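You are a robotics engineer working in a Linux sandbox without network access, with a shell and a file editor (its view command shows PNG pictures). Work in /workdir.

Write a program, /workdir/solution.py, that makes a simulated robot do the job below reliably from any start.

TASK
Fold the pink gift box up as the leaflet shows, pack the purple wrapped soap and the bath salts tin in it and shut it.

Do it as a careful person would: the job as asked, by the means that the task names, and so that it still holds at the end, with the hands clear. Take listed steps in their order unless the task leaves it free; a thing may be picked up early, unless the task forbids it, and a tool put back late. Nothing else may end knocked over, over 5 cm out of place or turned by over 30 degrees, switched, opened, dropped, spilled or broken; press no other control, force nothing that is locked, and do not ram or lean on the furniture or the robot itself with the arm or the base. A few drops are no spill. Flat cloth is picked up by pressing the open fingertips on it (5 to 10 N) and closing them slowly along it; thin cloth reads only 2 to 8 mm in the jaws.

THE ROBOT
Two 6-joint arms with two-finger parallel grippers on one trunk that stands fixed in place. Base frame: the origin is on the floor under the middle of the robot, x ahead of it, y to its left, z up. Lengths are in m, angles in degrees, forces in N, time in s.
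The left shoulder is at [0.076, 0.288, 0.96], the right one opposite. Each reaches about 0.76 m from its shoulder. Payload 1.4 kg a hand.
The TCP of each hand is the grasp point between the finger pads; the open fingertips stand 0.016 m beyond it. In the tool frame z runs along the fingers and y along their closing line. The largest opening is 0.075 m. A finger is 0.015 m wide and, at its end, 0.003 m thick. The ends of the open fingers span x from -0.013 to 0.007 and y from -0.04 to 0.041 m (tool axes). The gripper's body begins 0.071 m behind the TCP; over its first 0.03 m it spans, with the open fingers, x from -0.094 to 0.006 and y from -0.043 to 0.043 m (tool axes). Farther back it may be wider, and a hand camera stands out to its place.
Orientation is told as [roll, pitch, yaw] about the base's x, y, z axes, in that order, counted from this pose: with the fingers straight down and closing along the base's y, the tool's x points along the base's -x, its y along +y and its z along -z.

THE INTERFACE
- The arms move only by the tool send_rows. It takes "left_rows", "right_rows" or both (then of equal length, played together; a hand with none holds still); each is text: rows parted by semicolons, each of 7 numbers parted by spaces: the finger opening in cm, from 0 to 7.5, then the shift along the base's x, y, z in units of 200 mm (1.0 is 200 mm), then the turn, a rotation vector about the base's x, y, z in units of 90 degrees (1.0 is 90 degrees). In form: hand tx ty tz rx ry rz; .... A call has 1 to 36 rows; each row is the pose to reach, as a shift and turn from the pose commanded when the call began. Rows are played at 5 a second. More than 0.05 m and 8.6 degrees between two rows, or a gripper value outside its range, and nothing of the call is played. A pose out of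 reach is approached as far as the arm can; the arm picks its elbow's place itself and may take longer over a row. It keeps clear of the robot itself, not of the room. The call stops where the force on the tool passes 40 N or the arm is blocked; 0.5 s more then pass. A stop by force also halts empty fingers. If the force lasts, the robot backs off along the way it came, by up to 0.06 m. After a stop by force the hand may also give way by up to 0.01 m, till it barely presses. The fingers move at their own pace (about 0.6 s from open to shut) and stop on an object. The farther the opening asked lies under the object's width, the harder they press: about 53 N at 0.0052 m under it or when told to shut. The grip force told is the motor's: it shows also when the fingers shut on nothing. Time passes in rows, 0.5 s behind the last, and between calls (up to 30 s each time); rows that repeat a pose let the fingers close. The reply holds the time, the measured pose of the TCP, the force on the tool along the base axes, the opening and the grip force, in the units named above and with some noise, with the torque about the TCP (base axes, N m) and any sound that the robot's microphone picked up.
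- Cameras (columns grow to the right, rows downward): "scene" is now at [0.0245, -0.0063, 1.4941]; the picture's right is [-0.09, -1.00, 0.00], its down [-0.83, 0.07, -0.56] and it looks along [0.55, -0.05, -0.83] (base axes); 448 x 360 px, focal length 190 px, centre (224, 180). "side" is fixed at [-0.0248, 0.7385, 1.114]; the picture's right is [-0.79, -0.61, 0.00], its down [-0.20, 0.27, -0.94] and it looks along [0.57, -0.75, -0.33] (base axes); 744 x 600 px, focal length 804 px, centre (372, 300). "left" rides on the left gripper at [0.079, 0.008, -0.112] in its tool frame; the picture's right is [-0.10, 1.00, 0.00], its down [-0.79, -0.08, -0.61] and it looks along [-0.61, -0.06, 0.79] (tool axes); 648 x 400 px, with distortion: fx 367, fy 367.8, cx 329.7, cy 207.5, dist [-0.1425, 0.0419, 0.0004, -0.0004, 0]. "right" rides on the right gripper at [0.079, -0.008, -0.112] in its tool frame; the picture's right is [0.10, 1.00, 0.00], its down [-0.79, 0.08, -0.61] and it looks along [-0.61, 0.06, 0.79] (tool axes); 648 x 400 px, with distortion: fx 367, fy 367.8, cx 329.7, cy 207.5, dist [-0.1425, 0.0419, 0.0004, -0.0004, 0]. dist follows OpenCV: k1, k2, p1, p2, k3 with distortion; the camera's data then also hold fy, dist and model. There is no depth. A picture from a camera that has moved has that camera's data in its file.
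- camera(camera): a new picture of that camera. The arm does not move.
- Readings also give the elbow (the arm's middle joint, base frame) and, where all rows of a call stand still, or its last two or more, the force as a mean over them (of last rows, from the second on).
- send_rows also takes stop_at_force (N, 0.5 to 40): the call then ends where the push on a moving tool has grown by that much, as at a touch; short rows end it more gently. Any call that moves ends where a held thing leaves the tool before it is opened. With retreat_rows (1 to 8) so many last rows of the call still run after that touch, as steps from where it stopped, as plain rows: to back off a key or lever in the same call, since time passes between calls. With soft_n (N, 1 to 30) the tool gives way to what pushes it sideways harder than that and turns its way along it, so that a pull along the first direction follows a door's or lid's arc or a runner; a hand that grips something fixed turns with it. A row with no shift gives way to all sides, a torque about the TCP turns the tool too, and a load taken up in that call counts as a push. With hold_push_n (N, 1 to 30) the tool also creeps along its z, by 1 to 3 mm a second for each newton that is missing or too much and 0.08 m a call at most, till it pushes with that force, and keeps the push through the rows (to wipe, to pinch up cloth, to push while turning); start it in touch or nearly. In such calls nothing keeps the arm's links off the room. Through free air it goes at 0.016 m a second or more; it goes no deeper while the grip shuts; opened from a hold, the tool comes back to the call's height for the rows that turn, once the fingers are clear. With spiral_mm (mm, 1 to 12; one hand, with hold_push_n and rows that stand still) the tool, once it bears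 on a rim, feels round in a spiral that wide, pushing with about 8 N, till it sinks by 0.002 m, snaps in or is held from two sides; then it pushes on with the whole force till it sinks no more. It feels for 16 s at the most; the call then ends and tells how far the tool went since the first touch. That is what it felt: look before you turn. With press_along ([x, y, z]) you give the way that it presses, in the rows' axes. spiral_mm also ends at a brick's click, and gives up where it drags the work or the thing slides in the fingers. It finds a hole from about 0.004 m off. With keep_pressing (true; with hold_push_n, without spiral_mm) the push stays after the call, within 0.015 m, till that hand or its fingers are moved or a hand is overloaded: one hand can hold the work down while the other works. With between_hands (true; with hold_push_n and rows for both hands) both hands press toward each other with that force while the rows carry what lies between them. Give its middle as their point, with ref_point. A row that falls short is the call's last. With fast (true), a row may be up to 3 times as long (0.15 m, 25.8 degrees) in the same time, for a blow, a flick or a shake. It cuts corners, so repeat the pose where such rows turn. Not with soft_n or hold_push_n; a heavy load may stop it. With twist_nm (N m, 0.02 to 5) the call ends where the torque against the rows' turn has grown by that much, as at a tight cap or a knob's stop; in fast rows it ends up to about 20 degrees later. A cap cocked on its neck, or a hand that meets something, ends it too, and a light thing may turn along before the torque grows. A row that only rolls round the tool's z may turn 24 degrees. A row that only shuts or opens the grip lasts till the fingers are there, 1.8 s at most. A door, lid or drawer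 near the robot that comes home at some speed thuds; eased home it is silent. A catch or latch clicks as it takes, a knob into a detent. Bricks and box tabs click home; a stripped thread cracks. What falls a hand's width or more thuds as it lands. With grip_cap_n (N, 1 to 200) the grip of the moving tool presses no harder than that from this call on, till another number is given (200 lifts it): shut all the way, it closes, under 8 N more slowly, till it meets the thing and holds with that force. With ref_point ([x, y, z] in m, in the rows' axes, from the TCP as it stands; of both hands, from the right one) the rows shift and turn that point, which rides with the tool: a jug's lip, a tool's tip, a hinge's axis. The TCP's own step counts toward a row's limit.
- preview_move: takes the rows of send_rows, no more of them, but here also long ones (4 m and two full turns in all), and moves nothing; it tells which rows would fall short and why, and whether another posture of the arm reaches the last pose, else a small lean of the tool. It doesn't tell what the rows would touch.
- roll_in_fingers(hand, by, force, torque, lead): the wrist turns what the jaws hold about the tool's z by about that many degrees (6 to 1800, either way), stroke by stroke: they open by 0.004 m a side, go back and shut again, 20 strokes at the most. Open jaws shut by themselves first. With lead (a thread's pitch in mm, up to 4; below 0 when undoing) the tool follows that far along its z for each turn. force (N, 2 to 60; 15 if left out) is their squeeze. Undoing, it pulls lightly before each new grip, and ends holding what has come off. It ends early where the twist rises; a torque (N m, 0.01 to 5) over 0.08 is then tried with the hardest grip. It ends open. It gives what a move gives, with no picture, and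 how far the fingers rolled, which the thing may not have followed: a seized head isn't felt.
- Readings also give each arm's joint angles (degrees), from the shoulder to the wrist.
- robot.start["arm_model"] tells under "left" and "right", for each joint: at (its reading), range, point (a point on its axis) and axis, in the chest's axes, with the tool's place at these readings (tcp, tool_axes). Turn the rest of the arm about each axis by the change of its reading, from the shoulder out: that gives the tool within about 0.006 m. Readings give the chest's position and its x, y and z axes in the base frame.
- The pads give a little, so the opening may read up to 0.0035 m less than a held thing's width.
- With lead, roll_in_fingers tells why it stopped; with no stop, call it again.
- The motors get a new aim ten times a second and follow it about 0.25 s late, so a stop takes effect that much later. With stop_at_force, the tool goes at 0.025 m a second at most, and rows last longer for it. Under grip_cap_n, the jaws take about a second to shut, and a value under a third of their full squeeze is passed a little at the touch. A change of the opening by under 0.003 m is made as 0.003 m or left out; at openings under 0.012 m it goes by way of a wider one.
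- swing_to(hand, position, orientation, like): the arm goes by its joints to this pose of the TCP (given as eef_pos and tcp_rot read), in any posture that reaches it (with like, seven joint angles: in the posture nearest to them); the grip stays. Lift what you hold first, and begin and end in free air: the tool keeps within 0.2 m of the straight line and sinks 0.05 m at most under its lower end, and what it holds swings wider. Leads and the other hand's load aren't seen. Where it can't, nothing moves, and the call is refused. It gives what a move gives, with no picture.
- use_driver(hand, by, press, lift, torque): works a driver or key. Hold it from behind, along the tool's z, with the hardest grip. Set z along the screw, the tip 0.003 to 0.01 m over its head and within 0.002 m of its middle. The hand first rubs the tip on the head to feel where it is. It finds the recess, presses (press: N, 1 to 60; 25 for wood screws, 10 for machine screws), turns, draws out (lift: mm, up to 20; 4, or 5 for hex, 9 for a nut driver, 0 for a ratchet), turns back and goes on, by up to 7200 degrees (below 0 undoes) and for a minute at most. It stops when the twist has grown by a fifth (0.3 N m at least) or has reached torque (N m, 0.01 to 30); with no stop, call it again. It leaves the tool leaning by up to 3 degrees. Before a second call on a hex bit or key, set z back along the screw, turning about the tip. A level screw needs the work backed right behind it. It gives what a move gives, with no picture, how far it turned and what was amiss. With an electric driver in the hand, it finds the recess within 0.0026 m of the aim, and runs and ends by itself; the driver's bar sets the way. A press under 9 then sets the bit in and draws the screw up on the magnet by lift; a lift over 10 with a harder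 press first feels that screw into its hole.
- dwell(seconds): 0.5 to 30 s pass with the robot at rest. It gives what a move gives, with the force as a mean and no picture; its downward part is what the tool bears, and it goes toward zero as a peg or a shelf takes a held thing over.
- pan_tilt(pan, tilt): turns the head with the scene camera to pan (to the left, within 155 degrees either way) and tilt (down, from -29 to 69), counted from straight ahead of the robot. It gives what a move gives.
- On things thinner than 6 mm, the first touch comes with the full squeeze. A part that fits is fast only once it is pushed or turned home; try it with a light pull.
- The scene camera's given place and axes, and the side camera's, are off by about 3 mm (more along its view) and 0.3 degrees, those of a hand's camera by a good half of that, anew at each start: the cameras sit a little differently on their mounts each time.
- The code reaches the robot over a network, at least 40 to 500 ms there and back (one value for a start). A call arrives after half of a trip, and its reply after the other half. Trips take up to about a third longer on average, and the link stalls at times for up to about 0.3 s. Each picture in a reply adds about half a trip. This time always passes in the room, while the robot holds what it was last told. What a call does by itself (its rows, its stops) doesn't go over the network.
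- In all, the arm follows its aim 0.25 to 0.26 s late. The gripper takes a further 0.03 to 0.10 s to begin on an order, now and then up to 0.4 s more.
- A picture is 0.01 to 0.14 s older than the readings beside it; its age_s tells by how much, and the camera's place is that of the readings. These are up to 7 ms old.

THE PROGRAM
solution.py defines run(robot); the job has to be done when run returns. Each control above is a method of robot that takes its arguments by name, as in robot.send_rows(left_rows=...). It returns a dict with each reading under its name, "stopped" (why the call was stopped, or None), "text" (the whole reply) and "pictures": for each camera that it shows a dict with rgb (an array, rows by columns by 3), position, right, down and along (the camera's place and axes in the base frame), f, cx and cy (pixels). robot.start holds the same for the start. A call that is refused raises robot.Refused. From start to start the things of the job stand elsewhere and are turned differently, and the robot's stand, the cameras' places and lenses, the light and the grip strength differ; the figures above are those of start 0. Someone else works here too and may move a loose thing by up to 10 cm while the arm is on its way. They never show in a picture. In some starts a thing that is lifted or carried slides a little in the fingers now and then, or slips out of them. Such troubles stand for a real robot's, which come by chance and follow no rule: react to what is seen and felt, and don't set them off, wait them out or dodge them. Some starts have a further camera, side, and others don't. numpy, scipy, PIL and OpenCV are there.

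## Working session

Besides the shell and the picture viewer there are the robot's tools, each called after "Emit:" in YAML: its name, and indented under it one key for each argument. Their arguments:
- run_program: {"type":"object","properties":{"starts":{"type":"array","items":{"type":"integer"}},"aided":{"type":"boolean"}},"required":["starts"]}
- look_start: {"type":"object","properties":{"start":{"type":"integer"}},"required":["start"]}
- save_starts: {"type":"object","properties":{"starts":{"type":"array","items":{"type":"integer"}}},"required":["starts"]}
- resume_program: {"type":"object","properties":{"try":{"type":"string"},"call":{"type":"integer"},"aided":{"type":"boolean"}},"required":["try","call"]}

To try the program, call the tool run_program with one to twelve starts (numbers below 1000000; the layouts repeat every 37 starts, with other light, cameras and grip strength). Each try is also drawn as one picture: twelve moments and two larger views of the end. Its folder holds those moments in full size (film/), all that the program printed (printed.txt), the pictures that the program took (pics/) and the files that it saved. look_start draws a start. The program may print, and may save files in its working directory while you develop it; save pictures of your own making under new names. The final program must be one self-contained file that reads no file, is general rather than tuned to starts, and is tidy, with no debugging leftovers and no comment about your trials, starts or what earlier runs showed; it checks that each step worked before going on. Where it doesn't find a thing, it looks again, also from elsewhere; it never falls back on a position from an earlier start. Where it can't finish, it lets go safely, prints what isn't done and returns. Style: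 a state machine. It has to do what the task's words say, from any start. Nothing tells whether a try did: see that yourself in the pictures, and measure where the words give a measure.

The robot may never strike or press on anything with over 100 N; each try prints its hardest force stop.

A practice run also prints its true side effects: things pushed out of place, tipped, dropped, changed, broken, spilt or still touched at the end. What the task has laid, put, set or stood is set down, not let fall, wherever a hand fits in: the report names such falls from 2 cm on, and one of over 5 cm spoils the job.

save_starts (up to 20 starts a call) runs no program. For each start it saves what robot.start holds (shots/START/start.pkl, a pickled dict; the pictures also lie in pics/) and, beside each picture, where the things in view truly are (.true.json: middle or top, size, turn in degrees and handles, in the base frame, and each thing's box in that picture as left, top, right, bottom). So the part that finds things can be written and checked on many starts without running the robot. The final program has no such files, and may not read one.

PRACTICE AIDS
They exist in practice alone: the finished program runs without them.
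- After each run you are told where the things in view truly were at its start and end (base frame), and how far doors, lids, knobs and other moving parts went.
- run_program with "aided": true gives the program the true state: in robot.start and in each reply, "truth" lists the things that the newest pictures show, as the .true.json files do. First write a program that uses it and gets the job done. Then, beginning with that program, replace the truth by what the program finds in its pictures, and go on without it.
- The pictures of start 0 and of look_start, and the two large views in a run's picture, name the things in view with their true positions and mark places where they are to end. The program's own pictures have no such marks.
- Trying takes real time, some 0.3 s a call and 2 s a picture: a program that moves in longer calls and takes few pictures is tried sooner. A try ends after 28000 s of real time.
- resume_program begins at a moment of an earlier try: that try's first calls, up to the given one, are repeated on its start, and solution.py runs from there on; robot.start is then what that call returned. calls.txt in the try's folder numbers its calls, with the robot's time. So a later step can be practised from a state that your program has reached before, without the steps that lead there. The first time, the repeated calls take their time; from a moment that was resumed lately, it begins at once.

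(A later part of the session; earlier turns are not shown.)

```bash
cd /workdir; ls runs | tail -26 | tr '\n' ' '; echo; for d in runs/108_*; do echo "$(basename $d) $(tail -1 $d/out.txt | cut -c1-190)"; done
```

```text
105_start35 105_start6 106_start18 106_start2 106_start23 106_start25 106_start36 106_start40 106_start44 106_start45 106_start48 106_start57 106_start61 106_start70 108_start1 108_start13 108_start18 108_start21 108_start26 108_start28 108_start40 108_start45 108_start48 108_start57 108_start61 108_start9 
108_start1 [746 t2557 c272] END 350,117,721 yaw 171.0 tilt 0 fw=90 wt=85 iw=94 bw=87 lid=88 flap=91 rs=90 rfe=90 rbe=90 rw=92 ls=90 lfe=90 lbe=89 lw=96 {'fold the right side': 4, 'fold the left side': 
108_start13 [616 t1979 c196] END 353,178,721 yaw 178.0 tilt 0 fw=90 wt=81 iw=98 bw=88 lid=91 flap=89 rs=89 rfe=90 rbe=90 rw=92 ls=89 lfe=90 lbe=91 lw=99 {'fold the right side': 3, 'fold the left side': 
108_start18 [563 t1942 c274] END 389,29,721 yaw 20.0 tilt 0 fw=90 wt=80 iw=99 bw=88 lid=93 flap=87 rs=90 rfe=90 rbe=90 rw=98 ls=90 lfe=90 lbe=89 lw=98 {'fold the right side': 3, 'fold the left side': 4,
108_start21 [554 t1853 c272] END 450,3,721 yaw 27.0 tilt 0 fw=90 wt=81 iw=98 bw=88 lid=93 flap=87 rs=89 rfe=90 rbe=90 rw=94 ls=89 lfe=90 lbe=90 lw=99 {'fold the right side': 3, 'fold the left side': 3, 
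108_start26 [655 t2186 c294] END 395,45,721 yaw -162.0 tilt 0 fw=89 wt=86 iw=93 bw=88 lid=93 flap=87 rs=90 rfe=90 rbe=91 rw=93 ls=90 lfe=90 lbe=91 lw=99 {'fold the right side': 4, 'fold the left side': 
108_start28 [878 t2863 c398] END 516,195,721 yaw 157.0 tilt 0 fw=90 wt=82 iw=97 bw=88 lid=94 flap=86 rs=90 rfe=90 rbe=90 rw=89 ls=90 lfe=90 lbe=90 lw=95 {'fold the right side': 3, 'fold the left side': 
108_start40 [601 t1903 c225] END 378,169,721 yaw 175.0 tilt 0 fw=90 wt=80 iw=99 bw=88 lid=92 flap=88 rs=90 rfe=90 rbe=90 rw=98 ls=90 lfe=90 lbe=90 lw=94 {'fold the right side': 4, 'fold the left side': 
108_start45 [675 t2194 c303] END 353,88,721 yaw 3.0 tilt 0 fw=90 wt=81 iw=98 bw=88 lid=90 flap=89 rs=89 rfe=90 rbe=91 rw=97 ls=89 lfe=90 lbe=91 lw=98 {'fold the right side': 5, 'fold the left side': 6, 
108_start48 [616 t2132 c205] END 371,74,721 yaw 177.0 tilt 0 fw=90 wt=82 iw=97 bw=88 lid=92 flap=88 rs=89 rfe=90 rbe=90 rw=98 ls=89 lfe=90 lbe=90 lw=95 {'fold the left side': 5, 'fold the right side': 4
108_start57 [667 t2176 c204] END 526,78,721 yaw 144.0 tilt 0 fw=90 wt=86 iw=94 bw=88 lid=93 flap=87 rs=90 rfe=90 rbe=91 rw=94 ls=90 lfe=90 lbe=91 lw=99 {'fold the right side': 5, 'fold the left side': 3
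108_start61 [658 t2313 c362] END 401,96,721 yaw 26.0 tilt 0 fw=90 wt=83 iw=96 bw=88 lid=92 flap=88 rs=89 rfe=90 rbe=90 rw=98 ls=89 lfe=90 lbe=91 lw=94 {'fold the right side': 5, 'fold the left side': 4,
108_start9 [660 t2106 c246] END 410,95,721 yaw 160.0 tilt 0 fw=90 wt=85 iw=94 bw=88 lid=92 flap=88 rs=89 rfe=90 rbe=90 rw=94 ls=89 lfe=90 lbe=90 lw=98 {'fold the right side': 3, 'fold the left side': 4
```

```bash
cd /workdir; for k in 1 28 45 61 13 26; do echo "== $k"; grep -B3 -A0 "PRINT Setback" runs/108_start$k/out.txt | cut -c1-170 | head -50; done
```

```text
== 1
[110 t368 c38]    seize   a=  0.2 lean  -7.2 w 64.4 g 12.0 pin -12,-12,-2 out 52,-12,-10 card 1,5,0 F 3,1,15 cmd 23
[111 t370 c38]   stopped: stopped in row 7 (left hand): the force on the tool passed its limit at 40 N (the readings
[111 t370 c38]     sque:812 l miss 0,0,0 w59  F 2,1,-1 365,333,722 ls=8
[111 t370 c38] PRINT Setback: stopped in row 7 (left hand): the force on the tool passed its limit at 40 N (the readings are from after the stop)
--
[648 t2201 c247]     do:380 l miss 2,-4,5 w0  F -2,1,-3 flap=54
[648 t2201 c247]     do:380 r miss -2,-7,-11 w75  F 0,-3,5 
[649 t2207 c247]     back:350 r miss 2,1,2 w75  F -3,1,0 bw=49
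[649 t2207 c247] PRINT Setback: the flap does not go in
--
[653 t2227 c252] == WORK shut the lid left cost=0.14 | right flip=1 tilt=-15 y=0 cost=0.43
[656 t2243 c252]   glance n 34/78 share 0.44 score 400 missed ['lid', 'flap'] view [ 1.  -0.6  0.3 -0.2 -0.4 -0.1] box -1,0
[656 t2243 c252]   glance n 35/87 share 0.40 score 228 missed ['lid', 'flap', 'rw'] view [-0.3  0.3 -1.8 -0.2 -0.9 -0.4] box 0,0
[656 t2243 c253] PRINT Setback: the box is not as it was
--
[690 t2342 c261]     do:380 l miss 2,-5,6 w0  F -1,0,-2 348,110,721 fw=90 bw=87 lid=69 flap=49
[690 t2342 c261]     do:380 r miss -1,-8,-13 w75  F -2,-2,4 
[691 t2346 c261]     back:350 r miss 1,0,0 w75  F 1,1,-1 bw=51 lid=53 flap=56
[691 t2346 c261] PRINT Setback: the flap does not go in
== 28
[208 t665 c78]     take:631 l miss 3,1,3 w2  F -2,0,1 406,169,722 ls=79
[211 t674 c78]   glance n 14/45 share 0.31 score 1485 missed [] view [ 1.  -0.3 -1.2 -0.2 -0.3 -0.1] box -1,0
[211 t674 c78]   glance n 26/43 share 0.60 score 1730 missed [] view [ 1.6 -3.9 -2.6 -0.3 -0.3  0.3] box 0,0
[211 t674 c78] PRINT Setback: the box is not as it was
--
[575 t1812 c212] TRUE  457,47,722 yaw 159.0 tilt 0 fw=90 wt=82 iw=98 bw=41 flap=61 rs=89 rfe=90 rbe=92 rw=92 ls=89 lfe=90 lbe=92 lw=97
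[575 t1812 c219] == WORK pack the purple wrapped soap right roll=180 lean=-12 cant=-12 cost=1.71 hand=right half=-1 end=-90
[578 t1834 c220]   stopped: stopped in row 6 (right hand): the force on the tool passed its limit at 40 N (the reading
[578 t1834 c220] PRINT Setback: stopped in row 6 (right hand): the force on the tool passed its limit at 40 N (the readings are from after the stop)
--
[658 t2050 c237]     do:380 l miss 2,-1,2 w0  F 2,-1,-2 lid=49 flap=62
[658 t2050 c237]     do:380 r miss -2,-5,-13 w75  F -1,-1,3 
[659 t2056 c237]     back:350 r miss 1,-1,-1 w75  F 1,0,0 bw=49 lid=26
[659 t2056 c237] PRINT Setback: the flap does not go in
--
[666 t2080 c241]   glance n 38/80 share 0.47 score 419 missed ['bw', 'flap', 'rw'] view [ 0.7  1.4 -0.9  1.2  0.7 -0.4] box 0,0
[669 t2093 c242]   glance n 19/87 share 0.22 score 2513 missed ['flap', 'ls', 'lw'] view [-0.  -0.4  0.2 -0.1  0.1 -0.1] box 0,0
[669 t2093 c242]   glance n 27/87 share 0.31 score 2499 missed ['flap', 'lw'] view [-2.1 -4.4 -3.3  0.9 -0.1 -0.9] box 0,0
[669 t2093 c242] PRINT Setback: the box is not as it was
--
[703 t2167 c248]     do:380 l miss 1,0,2 w0  F 0,-1,-1 bw=71 flap=68 rbe=93
[703 t2167 c248]     do:380 r miss -8,-8,-20 w75  F 0,-1,2 
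[704 t2171 c248]     back:350 r miss 2,-2,0 w75  F 2,2,-2 498,118,721 bw=40 lid=49 lbe=90
[704 t2171 c248] PRINT Setback: the flap does not go in
--
[711 t2196 c268] == WORK shut the lid left cost=0.17 | right flip=1 tilt=-15 y=0 cost=0.15
[714 t2219 c268]   glance n 36/93 share 0.39 score 750 missed ['lid', 'flap'] view [ 0.2  1.2  1.4  0.4 -0.2  0.2] box 0,-1
[714 t2219 c268]   glance n 36/94 share 0.38 score 760 missed ['lid', 'flap', 'rw'] view [-1.1  2.4  3.7  0.1 -0.2  0.2] box 0,0
[714 t2219 c268] PRINT Setback: the box is not as it was
--
[717 t2229 c270] == WORK shut the lid left cost=0.17 | right flip=1 tilt=-15 y=0 cost=0.17
[720 t2240 c270]   glance n 40/97 share 0.41 score 408 missed ['lid', 'flap', 'rw', 'lbe'] view [ 0.3  1.6  1.5  0.5 -0.2  0.2] box 0,-1
[720 t2240 c270]   glance n 39/97 share 0.40 score 375 missed ['lid', 'flap', 'lbe'] view [1.  2.4 2.9 0.5 0.1 0.2] box 0,0
[720 t2240 c270] PRINT Setback: the box is not as it was
--
[749 t2352 c278]   glance n 54/97 share 0.56 score 2496 missed ['flap', 'rw'] view [ 0.8  0.7  3.5 -0.3  0.2 -0.1] box 0,0
[752 t2367 c279]   glance n 0/55 share 0.00 score 1200 missed ['fw', 'rs', 'ls'] view [ 0.  0.  0. -0.  0. -0.] box 0,0
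[752 t2367 c279]   glance n 11/53 share 0.21 score 1670 missed ['fw', 'rs'] view [ 5.8 -1.6  2.8 -0.2 -0.6  0.2] box 0,0
[752 t2367 c279] PRINT Setback: the box is not as it was
--
[760 t2386 c288]   explain 4 n 121/511 share 0.24 score 8137 missed ['fw', 'wt', 'lid', 'flap', 'rbe', 'rw', 'lbe', 'lw'] | 499,160,722 yaw 160.0 fw=89 wt=86 iw=93 bw=27 
[762 t2392 c292]   explain 4 n 49/469 share 0.10 score 8463 missed ['fw', 'wt', 'bw', 'flap', 'rs', 'rbe', 'rw', 'ls', 'lbe', 'lw'] | 494,145,733 yaw 159.2 base=9 fw=89 w
[764 t2398 c295]   explain 4 n 26/373 share 0.07 score 9600 missed ['fw', 'bw', 'rs', 'rbe', 'rw', 'ls', 'lbe', 'lw'] | 495,146,742 yaw 149.6 base=17 fw=90 wt=86 iw=93 bw
[764 t2398 c295] PRINT Setback: the box is lost
== 45
[339 t998 c91]     tuck:894 r miss 9,11,11 w9 p 0,0,-20 F 0,0,26 
[340 t999 c91]   stopped: stopped in row 3 (right hand): the arm was blocked; the commanded pose is now the measured
[341 t1000 c91]     tuck:895 r miss 0,0,0 w9  F 4,4,3 
[341 t1000 c91] PRINT Setback: stopped in row 3 (right hand): the arm was blocked
== 61
[39 t121 c12]    down    a= 16.8 lean  -1.6 w 74.7 g 0.1 pin -15,-10,-1 out 60,-11,-3 card 7,4,1 F -1,1,24 cmd 41
[40 t122 c12]   stopped: stopped in row 2 (left hand): the force on the tool passed its limit at 40 N (the readings
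[40 t122 c12]     sque:812 l miss 0,0,0 w72  F 0,0,1 419,221,722
[40 t122 c12] PRINT Setback: stopped in row 2 (left hand): the force on the tool passed its limit at 40 N (the readings are from after the stop)
== 13
[541 t1728 c173]     do:199 l miss 1,1,-2 w54  F 0,-2,0 
[542 t1729 c173]     do:203 l miss 3,-4,6 w54  F 1,0,-2 
[543 t1733 c176]   stopped: stopped in row 4 (left hand): the held thing left the tool; the commanded pose is now the 
[543 t1733 c176] PRINT Setback: stopped in row 4 (left hand): the held thing left the tool
== 26
[181 t578 c51]     take:631 r miss 0,1,2 w2  F 1,1,1 417,236,722 t=1 ls=83
[183 t582 c51]   glance n 27/78 share 0.35 score 3096 missed ['rs', 'lw'] view [ 0.2  0.9 -1.2  0.3 -0.   0.2] box 0,-1
[183 t582 c51]   glance n 38/77 share 0.49 score 3255 missed ['rs'] view [-3.7  5.1 -3.5 -0.4 -1.   0.6] box 0,0
[183 t582 c51] PRINT Setback: the box is not as it was
```

View /workdir/runs/108_start1/film.png

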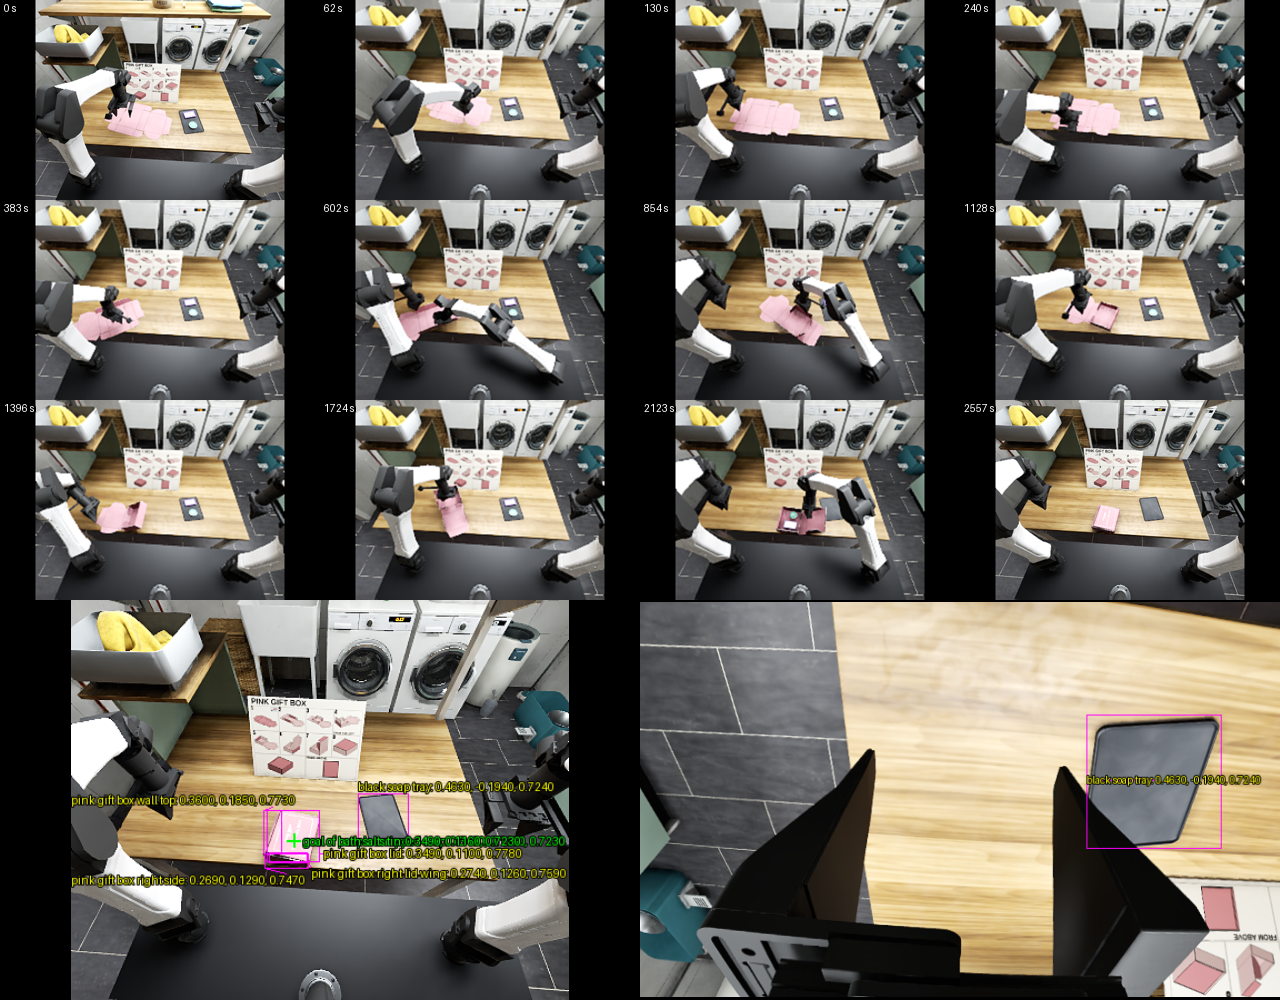

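```bash
cd /workdir; awk '/^\[(57[0-9]|58[0-4]) /' runs/108_start28/out.txt | cut -c1-200; grep -E "^ *57[5-9]" runs/108_start28/calls.txt | cut -c1-260; python3 dev/shuts.py 108 | cut -c1-220
```

```text
[570 t1799 c212]     take:631 l miss 1,-1,2 w2  F 0,-1,3 535,125,722 y=145.0 rs=89
[571 t1802 c212]     do:682 l miss 0,-1,1 w2  F 0,1,2 457,47,722 y=159.0
[572 t1804 c212]     let_:635 l miss 1,0,2 w22  F 0,1,1 
[573 t1805 c212]     let_:636 l miss 0,0,1 w22  F -1,1,-1 
[575 t1812 c212]   explain 1 n 150/165 share 0.91 score 6860 missed [] | 456,46,722 yaw 158.9 fw=89 wt=86 iw=93 bw=40 flap=60 rs=89 rfe=90 rbe=92 rw=91 ls=89 lfe=90 lbe=93 lw=99
[575 t1812 c212] SEEN  456,46,721 yaw 158.9 fw=90 wt=86 iw=93 bw=40 flap=60 rs=89 rfe=90 rbe=92 rw=91 ls=89 lfe=90 lbe=93 lw=99
[575 t1812 c212] TRUE  457,47,722 yaw 159.0 tilt 0 fw=90 wt=82 iw=98 bw=41 flap=61 rs=89 rfe=90 rbe=92 rw=92 ls=89 lfe=90 lbe=92 lw=97
[575 t1812 c219] == WORK pack the purple wrapped soap right roll=180 lean=-12 cant=-12 cost=1.71 hand=right half=-1 end=-90
[578 t1834 c220]   stopped: stopped in row 6 (right hand): the force on the tool passed its limit at 40 N (the reading
[578 t1834 c220] PRINT Setback: stopped in row 6 (right hand): the force on the tool passed its limit at 40 N (the readings are from after the stop)
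[579 t1834 c220]   explain 1 n 94/98 share 0.96 score 4160 missed [] | 462,50,722 yaw 159.6 fw=90 wt=86 iw=93 bw=41 flap=60 rs=89 rfe=90 rbe=92 rw=91 ls=89 lfe=90 lbe=92 lw=98
[579 t1834 c220] SEEN  462,50,721 yaw 159.6 fw=90 wt=86 iw=93 bw=41 flap=60 rs=89 rfe=90 rbe=92 rw=91 ls=89 lfe=90 lbe=92 lw=98
[579 t1834 c220] TRUE  457,47,722 yaw 159.0 tilt 0 fw=90 wt=82 iw=98 bw=41 flap=61 rs=89 rfe=90 rbe=92 rw=92 ls=89 lfe=90 lbe=92 lw=97
[579 t1834 c225] == WORK pack the purple wrapped soap right roll=0 lean=-12 cant=12 cost=1.77 hand=right half=1 end=-90
[582 t1844 c225]   glance n 0/63 share 0.00 score 1408 missed ['fw', 'wt', 'rs', 'ls'] view [ 0. -0.  0. -0.  0.  0.] box 0,0
[582 t1844 c225]   glance n 61/61 share 1.00 score 2536 missed [] view [10.4  3.7  6.7 -0.1 -0.2 -0. ] box 0,0
575 1811.7 s camera
576 1824.3 s send_rows
577 1832.3 s send_rows
578 1834.1 s send_rows
579 1834.3 s camera
108_start1  0 @620 r 38/0/61 w99,93 | m-4,4 b2 91/52/61 | 11 m5,-3 b-14 90/40/117 | m8,-9 b-16 90/58/119 END bw=49 lid=32 flap=56
108_start1  1 @653 r 49/32/56 w99,93 END bw=27 lid=50 flap=70
108_start1  2 @661 r 27/50/70 w99,93 | m-4,6 b-5 83/63/68 | 10 m5,-2 b2 83/65/107 | m9,-11 b0 90/66/112 END bw=51 lid=53 flap=56
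108_start1  3 @699 r 51/53/56 w99,92 | m-3,3 b2 86/67/56 | 7 m1,0 b-4 84/67/134 | m3,-8 b-5 90/71/136 END bw=87 lid=88 flap=91
108_start13 0 @576 r 41/0/62 w99,92 | m-3,5 b2 90/59/62 | 9 m2,4 b2 85/68/120 | m1,-2 b2 89/75/118 END bw=88 lid=91 flap=89
108_start18 0 @527 l 40/6/62 w99,98 | m-2,2 b1 90/60/62 | 5 m3,1 b2 85/69/111 | m4,-4 b2 90/76/122 END bw=88 lid=93 flap=87
108_start21 0 @516 l 40/0/61 w99,94 | m-3,4 b-4 90/61/61 | 5 m4,1 b-4 85/69/110 | m5,-5 b-2 90/74/119 END bw=88 lid=93 flap=87
108_start26 0 @616 r 40/0/63 w99,93 | m-3,2 b-1 91/58/63 | 6 m3,1 b-1 84/69/114 | m5,-5 b-1 90/74/124 END bw=88 lid=93 flap=87
108_start28 0 @629 r 41/0/61 w97,92 | m-6,8 b0 91/50/61 | 9 m6,-2 b-19 90/37/87 | m6,-11 b-23 91/48/101 END bw=49 lid=26 flap=62
108_start28 1 @663 r 49/26/62 w97,92 END bw=22 lid=46 flap=62
108_start28 2 @673 r 22/46/62 w97,92 | m-5,7 b-10 82/59/62 | 14 m10,-8 b-36 71/56/90 | m18,-23 b-53 71/57/116 END bw=37 lid=44 flap=65
108_start28 3 @711 r 37/44/65 w96,91 END bw=29 lid=50 flap=68
108_start40 0 @561 r 40/0/63 w94,99 | m-4,6 b2 90/62/63 | 6 m1,3 b1 85/70/123 | m3,-4 b0 90/74/129 END bw=88 lid=92 flap=88
108_start45 0 @630 l 40/0/61 w99,97 | m-3,2 b-3 90/57/61 | 11 m2,-2 b-3 84/66/113 | m4,-6 b-2 89/72/123 END bw=88 lid=90 flap=89
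108_start48 0 @576 r 40/0/61 w96,99 | m-4,4 b-1 90/57/61 | 8 m3,2 b0 84/68/108 | m3,-3 b0 89/75/111 END bw=88 lid=92 flap=88
108_start57 0 @633 r 41/0/62 w100,94 | m-6,6 b1 90/61/62 | 5 m-2,3 b4 85/70/108 | m-1,-4 b3 90/75/127 END bw=88 lid=93 flap=87
108_start61 0 @623 l 41/0/63 w94,98 | m-2,1 b1 91/59/63 | 7 m1,0 b0 84/67/128 | m3,-5 b0 90/73/132 END bw=88 lid=92 flap=88
108_start9  0 @627 r 36/0/65 w99,95 | m-2,4 b0 90/59/65 | 8 m5,1 b-1 84/68/120 | m4,-2 b-1 88/78/119 END bw=88 lid=92 flap=88
```

```bash
cd /workdir; awk '/^\[(62[0-9]|63[0-9]|64[0-9]) /' runs/108_start1/out.txt | cut -c1-170 | sed 's/ c2[0-9]*\]/]/'; echo; awk '/^\[(629|63[0-9]|64[0-9]|65[0-9]) /' runs/108_start28/out.txt | cut -c1-170 | sed 's/ c2[0-9]*\]/]/'
```

```text
[620 t2130] FOUND bath salts tin 379,75,744 0 packed | true [('383,75,733', -105.0)]
[620 t2130] == WORK shut the lid left cost=0.14 | right flip=1 tilt=0 y=0 cost=0.03
[623 t2142]   glance n 56/71 share 0.79 score 3333 missed [] view [ 0.1  0.2  0.9  0.3 -0.3  0.2] box 0,0
[627 t2158]   glance n 47/49 share 0.96 score 1756 missed [] view [-0.1  0.4  1.7 -0.1 -0.   0.1] box 0,0
[628 t2162]     do:365 l miss 1,0,2 w0  F 0,1,1 341,88,721
[629 t2164]     do:367 r miss 0,0,-2 w75  F 2,-1,0 
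[631 t2174]     do:368 r miss 1,4,4 w75 p 0,1,-2 F -2,-4,2 y=174.0 bw=91 lid=52
[632 t2177]     do:373 l miss 0,-2,1 w0  F 3,2,0 341,89,721 bw=90
[633 t2179]     bend:339 l miss 1,-2,3 w0 p 0,-1,-1 F 0,3,2 341,90,721 lid=51 flap=88
[633 t2179]     bend:339 r miss 1,2,3 w75 p 0,1,-1 F -2,-3,1 
[634 t2180]     bend:339 l miss 1,-2,4 w0 p 0,-1,0 F 0,1,-2 
[634 t2180]     bend:339 r miss 1,2,3 w75 p 0,1,-1 F -2,-4,2 
[635 t2181]     bend:339 l miss 0,-1,1 w0 p 0,-1,2 F 1,2,-1 342,92,721 lid=49 flap=91
[635 t2181]     bend:339 r miss 0,1,2 w75 p 0,1,-1 F 0,-4,2 
[636 t2182]     bend:339 l miss 0,-1,-2 w0 p 0,-1,2 F 0,2,-3 342,96,721 lid=46 flap=90
[636 t2182]     bend:339 r miss 0,-1,0 w75 p 0,2,-1 F 0,-4,4 
[637 t2184]     bend:339 l miss -1,-2,-2 w0 p 0,-2,2 F 0,3,-2 343,97,721 flap=92
[637 t2184]     bend:339 r miss 0,-1,-1 w75 p 0,2,-1 F 1,-3,2 
[638 t2185]     bend:339 l miss -2,2,-3 w0 p 0,-3,2 F -1,4,-2 344,100,721 y=173.0 lid=43 flap=104
[638 t2185]     bend:339 r miss -1,-3,-2 w75 p 0,3,-1 F 0,-6,4 
[639 t2186]     bend:339 l miss -2,4,-4 w0 p 0,-4,2 F 0,4,-2 344,103,721 lid=41 flap=112
[639 t2186]     bend:339 r miss -2,-5,-4 w75 p 0,3,-2 F -2,-6,4 
[640 t2187]     bend:339 l miss -1,3,-2 w0 p 0,-3,1 F 0,3,-3 345,104,721 lid=40
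[640 t2187]     bend:339 r miss -2,-5,-4 w75 p 0,3,-2 F 1,-4,4 
[641 t2188]     bend:339 l miss -2,3,-1 w0 p 0,-3,0 F 0,1,-2 
[641 t2188]     bend:339 r miss -2,-5,-4 w75 p 0,3,-2 F 0,-4,4 
[642 t2189]     bend:339 l miss -1,3,-1 w0 p -1,-2,-1 F 1,3,-1 
[642 t2189]     bend:339 r miss -2,-5,-4 w75 p 0,2,-3 F -1,-3,3 
[643 t2190]     bend:339 l miss -1,2,-1 w0 p -1,-3,0 F 2,4,0 flap=117
[643 t2190]     bend:339 r miss -2,-5,-3 w75 p 0,3,-3 F 0,-3,3 
[644 t2194]     do:376 l miss 3,4,2 w0 p -1,-3,0 F 1,1,-1 344,106,721 y=174.0 lid=58 flap=119
[644 t2194]     do:376 r miss -2,-8,-9 w75 p 0,3,-4 F -2,-5,8 
[645 t2196]     sink:346 r miss -1,-7,-10 w75 p 0,3,-6 F -1,-5,8 flap=118
[646 t2197]     sink:346 r miss -1,-7,-10 w75 p 0,3,-6 F -1,-3,9 
[647 t2198]     sink:346 r miss -1,-6,-9 w75 p 0,3,-8 F -1,-4,9 
[648 t2201]     do:380 l miss 2,-4,5 w0  F -2,1,-3 flap=54
[648 t2201]     do:380 r miss -2,-7,-11 w75  F 0,-3,5 
[649 t2207]     back:350 r miss 2,1,2 w75  F -3,1,0 bw=49
[649 t2207] PRINT Setback: the flap does not go in

[629 t1978] FOUND bath salts tin 488,25,744 0 packed | true [('490,27,733', 157.0)]
[629 t1978] == WORK shut the lid left cost=0.17 | right flip=1 tilt=0 y=0 cost=0.02
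[633 t1994]   glance n 61/68 share 0.90 score 3639 missed [] view [-1.5  1.   0.4  0.3 -0.   0.6] box 1,-1
[637 t2010]   glance n 80/82 share 0.98 score 2753 missed [] view [-1.5 -0.6 -0.6  0.2  0.5 -0.2] box 1,0
[638 t2013]     do:365 l miss -1,0,0 w0  F 1,0,1 
[639 t2014]     do:367 r miss 0,-1,3 w75  F -2,0,0 
[641 t2024]     do:368 r miss 5,5,8 w75 p 0,1,-2 F -2,-3,2 bw=91 lid=50
[642 t2027]     do:373 l miss 0,0,0 w0  F 5,0,-1 457,48,721 bw=90
[643 t2029]     bend:339 l miss 1,1,0 w0 p 0,0,0 F 0,0,1 463,57,721 lid=44
[643 t2029]     bend:339 r miss -1,0,3 w75 p 0,1,-1 F -1,-2,1 
[644 t2030]     bend:339 l miss 3,1,3 w0 p 0,0,0 F 0,-1,-1 
[644 t2030]     bend:339 r miss -1,-1,2 w75 p 0,1,-1 F 2,-1,1 
[645 t2031]     bend:339 l miss -1,0,-1 w0 p 0,0,1 F 0,-1,-1 
[645 t2031]     bend:339 r miss -1,0,3 w75 p 0,0,-1 F -1,-1,1 
[646 t2032]     bend:339 l miss -2,1,-1 w0 p 0,0,0 F -2,0,0 
[646 t2032]     bend:339 r miss -1,-1,2 w75 p 0,1,-1 F 0,-1,2 
[647 t2034]     bend:339 l miss -2,0,-2 w0 p 0,-1,0 F 3,1,1 flap=64
[647 t2034]     bend:339 r miss -1,-1,2 w75 p 1,1,-1 F -2,-3,1 
[648 t2034]     bend:339 l miss -3,0,-3 w0 p 0,-2,0 F -3,3,0 464,58,721 lid=42 flap=71
[648 t2034]     bend:339 r miss -1,-1,1 w75 p 1,2,-1 F -2,-4,3 
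[649 t2036]     bend:339 l miss -2,2,-2 w0 p -1,-3,0 F 2,3,0 466,63,721 lid=38 flap=86
[649 t2036]     bend:339 r miss -3,-4,-2 w75 p 1,3,-1 F -3,-4,3 
[650 t2037]     bend:339 l miss 0,2,1 w0 p -1,-3,-1 F 2,1,-2 466,64,721 y=160.0 lid=37 flap=85
[650 t2037]     bend:339 r miss -3,-4,-2 w75 p 1,2,-1 F -1,-4,2 
[651 t2038]     bend:339 l miss -2,-1,2 w0 p -1,-3,0 F 6,3,-2 flap=87
[651 t2038]     bend:339 r miss -3,-5,-2 w75 p 1,3,-1 F 0,-4,3 
[652 t2042]     do:376 l miss 0,1,2 w0 p -1,-3,0 F -1,1,-1 467,68,721 y=161.0 bw=91 lid=48 flap=101
[652 t2042]     do:376 r miss -2,-6,-11 w75 p 1,3,-3 F -4,-6,6 
[653 t2043]     sink:346 r miss -1,-5,-12 w75 p 1,3,-4 F -4,-5,8 
[654 t2044]     sink:346 r miss -1,-5,-12 w75 p 1,3,-5 F -3,-5,8 bw=90
[655 t2045]     sink:346 r miss -1,-5,-12 w75 p 1,3,-6 F -4,-6,10 bw=91
[656 t2046]     sink:346 r miss -1,-5,-11 w75 p 1,3,-7 F -2,-5,11 bw=90
[657 t2047]     sink:346 r miss -1,-5,-11 w75 p 1,3,-8 F -2,-3,12 flap=100
[658 t2050]     do:380 l miss 2,-1,2 w0  F 2,-1,-2 lid=49 flap=62
[658 t2050]     do:380 r miss -2,-5,-13 w75  F -1,-1,3 
[659 t2056]     back:350 r miss 1,-1,-1 w75  F 1,0,0 bw=49 lid=26
[659 t2056] PRINT Setback: the flap does not go in
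```

```bash
cd /workdir; cat src/40_motion.py
```

```text
# ---------------------------------------------------------------- moving the arms

HOME = {hand: frame(DOWN, (0.30, y, 0.95)) for hand, y in zip(HANDS, (0.42, -0.42))}

# A point of a move: the tool's pose, the opening (m) and the force (N) to push with. None keeps what was.
Key = collections.namedtuple('Key', 'pose opening push', defaults=(None, None, None))


def camera_pose(picture):
    return frame(square([picture['right'], picture['down'], picture['along']]), picture['position'])


def backed(pose, distance):
    return pose @ shift(-EZ * distance)


def raised(pose, height):
    return shift(EZ * height) @ pose


def tip_gap(A, B):
    return gap(A @ shift(TIP), B @ shift(TIP))


def steps_in(change, step, turn_step):
    return max(np.linalg.norm(change[:3]) / step, np.degrees(np.linalg.norm(change[3:])) / turn_step)


def between(a, b, t):
    """The key that lies at t on the fingertips' straight way from a to b."""
    d = tip_gap(b.pose, a.pose) * t
    return Key(shift(d[:3]) @ about(apply(a.pose, TIP), d[3:]) @ a.pose, b.opening, a.push + (b.push - a.push) * t)


class Arm:
    """One arm: its calibration, and what it has been told."""

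    def __init__(self, rig, hand):
        start = rig.reading
        self.rig, self.hand = rig, hand
        self.nominal = self.chain = Chain(start['arm_model'][hand], np.array(start['chest position']))
        self.calibrated, self.misses = None, 0
        self.mount = self.lens = inv(self.read()) @ camera_pose(start['pictures'][hand])
        self.sight = View(start['pictures'][hand], self.mount)
        self.hide(self.sight, 0.04, np.eye(4))
        # In the tool frame: the point that pushes, and the block that the hand carries.
        self.contact, self.load = TIP, None
        # The pose that the robot was last told, and whether that is known only roughly.
        self.commanded, self.adrift = self.read(), True
        self.stop()

    def stop(self):
        """Takes the place where the arm is for its aim."""
        self.goal, self.opening, self.push, self.lag = self.joints(), min(self.width(), 0.075), NONE, np.zeros(6)

    def read(self):
        return frame(from_rpy(self.rig.reading[self.hand + '_tcp_rot']), self.rig.reading[self.hand + '_eef_pos'])

    def width(self):
        return max(self.rig.reading[self.hand + '_grip_width'], 0)

    def grip(self):
        return self.rig.reading[self.hand + '_grip_force']

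    def joints(self):
        return self.nominal.solve([self.read()])[0][0]

    def pose(self):
        return self.chain.poses(self.joints())[0]

    def aim(self):
        return self.chain.poses(self.goal)[0]

    def miss(self):
        """From where the point of contact is to where it should be."""
        return apply(self.aim(), self.contact) - apply(self.pose(), self.contact)

    def go(self, *keys, **options):
        self.rig.move({self: keys}, **options)

    def swing(self, pose):
        """Goes to a pose in free air, after which the robot's command is known exactly."""
        joints = self.chain.solve([pose])[0][0]
        target = self.nominal.poses(joints)[0]
        self.rig.call('swing_to', hand=self.hand, position=target[:3, 3].tolist(),
                      orientation=to_rpy(target[:3, :3]).tolist(), like=np.insert(np.degrees(joints), 2, 0).tolist())
        self.commanded, self.goal, self.lag, self.adrift = target, joints, np.zeros(6), False

    def withdraw(self):
        """Opens the fingers a little, and backs them out and up as far as the arm can follow."""
        out, opening = self.nominal.way_out(self.read(), 0.05), min(self.width() + 0.015, 0.075)
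        here, out, up = (Key(pose, opening, NONE) for pose in (self.read(), out, self.nominal.way_out(raised(out, 0.04), 0)))
        keys = [here] * 4 + [between(a, b, t) for a, b in ((here, out), (out, up)) for t in np.linspace(0.2, 1, 5)]
        with contextlib.suppress(Setback):
            self.rig.play({self: keys}, False, {'grip_cap_n': 200})
        self.stop()

    def settle(self, tries=2, within=0.0008):
        """Leans each joint against its friction till the tool is at its aim."""
        for _ in range(tries):
            if np.linalg.norm(self.miss()) < within:
                break
            joints = self.joints()
            error, lead = self.goal - joints, self.nominal.solve([self.commanded])[0][0] - joints
            size = np.where(error * lead > 0, np.clip(np.abs(lead), 0.6 * LAG, 2 * LAG), 0.8 * LAG)
            self.lag = np.where(np.abs(error) > np.radians(0.04), np.sign(error) * size, 0.5 * lead)
            self.go(Key())

    def lead(self, joints, key):
        """By how much the joints must be sent on to push as a key says, or as hard as the robot lets them."""
        (lead,), (far,) = self.chain.yields(joints, key.push, self.contact)
        return lead * min(1, MOST_LEAD / far)

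    def commands(self, keys):
        """What to tell the robot so that the tool passes these keys and pushes as they say."""
        path, short = self.chain.solve([key.pose for key in keys])
        beyond = np.abs(np.clip(path, self.chain.low, self.chain.high) - path)
        if short.max() > 0.015 or beyond.max() > 0.2 or np.abs(np.diff(np.r_[[self.goal], path], axis=0)).max() > 0.7:
            raise Setback(f'the {self.hand} arm cannot follow')
        leads = []
        for joints, key in zip(path, keys):
            change = joints - self.goal
            self.lag = np.where(np.abs(change) > 1e-4, np.clip(self.lag + 3 * change, -LAG, LAG), self.lag)
            self.goal, self.opening, self.push = joints, key.opening, key.push
            leads.append(self.lag + (self.lead(joints, key) if key.push.any() else 0))
        poses = self.nominal.poses(np.clip(path + leads, self.chain.low + 0.03, self.chain.high - 0.03))
        return [Key(pose, key.opening, NONE) for pose, key in zip(poses, keys)]

    def hide(self, view, opening, tool):
        for part in hand_parts(round(opening, 3))[:3]:
            view.hide(apply(tool, part))

    def hide_whole(self, view):
        joints = self.joints()
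        for part in hand_parts(round(self.width(), 3)):
            view.hide(apply(self.pose(), part), 8)
        places = [apply(T[0], p) for T, p in zip(self.chain.links(joints), self.chain.point)]
        ball = np.r_[np.eye(3), -np.eye(3)] * 0.05
        for a, b in zip(places[1:], places[2:]):
            view.hide(np.r_[a + ball, b + ball], 2)

    def picture(self):
        picture = self.rig.call('camera', camera=self.hand)['pictures'][self.hand]
        joints = self.nominal.solve([camera_pose(picture) @ inv(self.mount)])[0][0]
        tool = self.chain.poses(joints)[0]
        view = View(picture, tool @ self.lens)
        view.joints = joints
        self.hide(view, self.width(), tool)
        view.hide(SHELF.grid(12))
        self.rig.arms[OTHER[self.hand]].hide_whole(view)
        return view


class Rig:
    """The robot, with its newest readings and a count of the clicks that it has heard."""

    def __init__(self, robot):
        self.robot, self.reading, self.clicks = robot, robot.start, 0
        self.arms = {hand: Arm(self, hand) for hand in HANDS}

    def call(self, name, **arguments):
        try:
            reply = getattr(self.robot, name)(**arguments)
        except self.robot.Refused as refusal:
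            raise Setback(f'{name} was refused: {refusal}') from None
        if 'left_eef_pos' in reply:
            self.reading = reply
        self.clicks += ' '.join(re.findall('heard:.*', reply['text'])).count('click')
        return reply

    def wait(self, seconds):
        self.call('dwell', seconds=seconds)

    def picture(self):
        picture = self.call('camera', camera='scene')['pictures']['scene']
        view = View(picture, camera_pose(picture))
        for arm in self.arms.values():
            arm.hide_whole(view)
        return view

    def move(self, keys, step=0.03, turn_step=6.0, hold=0, carrying=False, **options):
        """Takes one or both arms through their keys, in rows of at most step (m) and turn_step (degrees)."""
        now = {arm: Key(arm.aim(), arm.opening, arm.push) for arm in keys}
        paths = {arm: [] for arm in keys}
        for stage in zip(*keys.values()):
            stage = [key if isinstance(key, Key) else Key(key) for key in stage]
            then = {arm: Key(*(old if new is None else new for old, new in zip(now[arm], key)))
                    for arm, key in zip(keys, stage)}
            count = int(max(max(steps_in(tip_gap(then[arm].pose, now[arm].pose), step, turn_step),
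                                np.linalg.norm(then[arm].push - now[arm].push) / 3) for arm in keys)) + 1
            for arm in keys:
                paths[arm] += [between(now[arm], then[arm], (i + 1) / count) for i in range(count)]
            now = then
        try:
            self.play({arm: arm.commands(path + path[-1:] * hold) for arm, path in paths.items()}, carrying, options)
        except Setback:
            for arm in keys:
                arm.stop()
            raise

    def play(self, commands, carrying, options):
        queue = collections.deque(zip(*commands.values()))
        while queue:
            rows, last = [], [Key(arm.commanded, None, NONE) for arm in commands]
            while queue and len(rows) < 36:
                if max(steps_in(gap(b.pose, a.pose), 0.049, 8.5) for a, b in zip(last, queue[0])) > 1:
                    queue.appendleft([between(a, b, 0.5) for a, b in zip(last, queue[0])])
                else:
                    last = queue.popleft()
                    rows.append(last)
            text = {}
            for arm, column in zip(commands, zip(*rows)):
                values = [(np.clip(key.opening * 100, 0, 7.5), *gap(key.pose, arm.commanded) / np.repeat([0.2, np.pi / 2], 3))
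                          for key in column]
                text[arm.hand + '_rows'] = '; '.join(' '.join(f'{x:.5f}' for x in row) for row in values)
            reply = self.call('send_rows', **text, **options)
            stopped = reply['stopped']
            for arm, key in zip(commands, last):
                arm.commanded = key.pose
                arm.adrift |= 'out of reach' in reply['text']
            if stopped:
                self.resume(commands)
                if carrying or 'left the tool' not in stopped:
                    raise Setback(stopped.split(';')[0])
                queue.extendleft(rows[max(int(re.search(r'row (\d+)', stopped)[1]) - 1, 0):][::-1])

    def resume(self, moving):
        """A stop makes both arms forget their commands. One that was only holding is given its own back."""
        holding = {arm: [Key(arm.commanded, arm.opening, NONE)] * 2 for arm in self.arms.values() if arm not in moving and arm.push.any()}
        for arm in self.arms.values():
            arm.commanded, arm.adrift = arm.read(), True
        if holding:
            self.play(holding, False, {})
```

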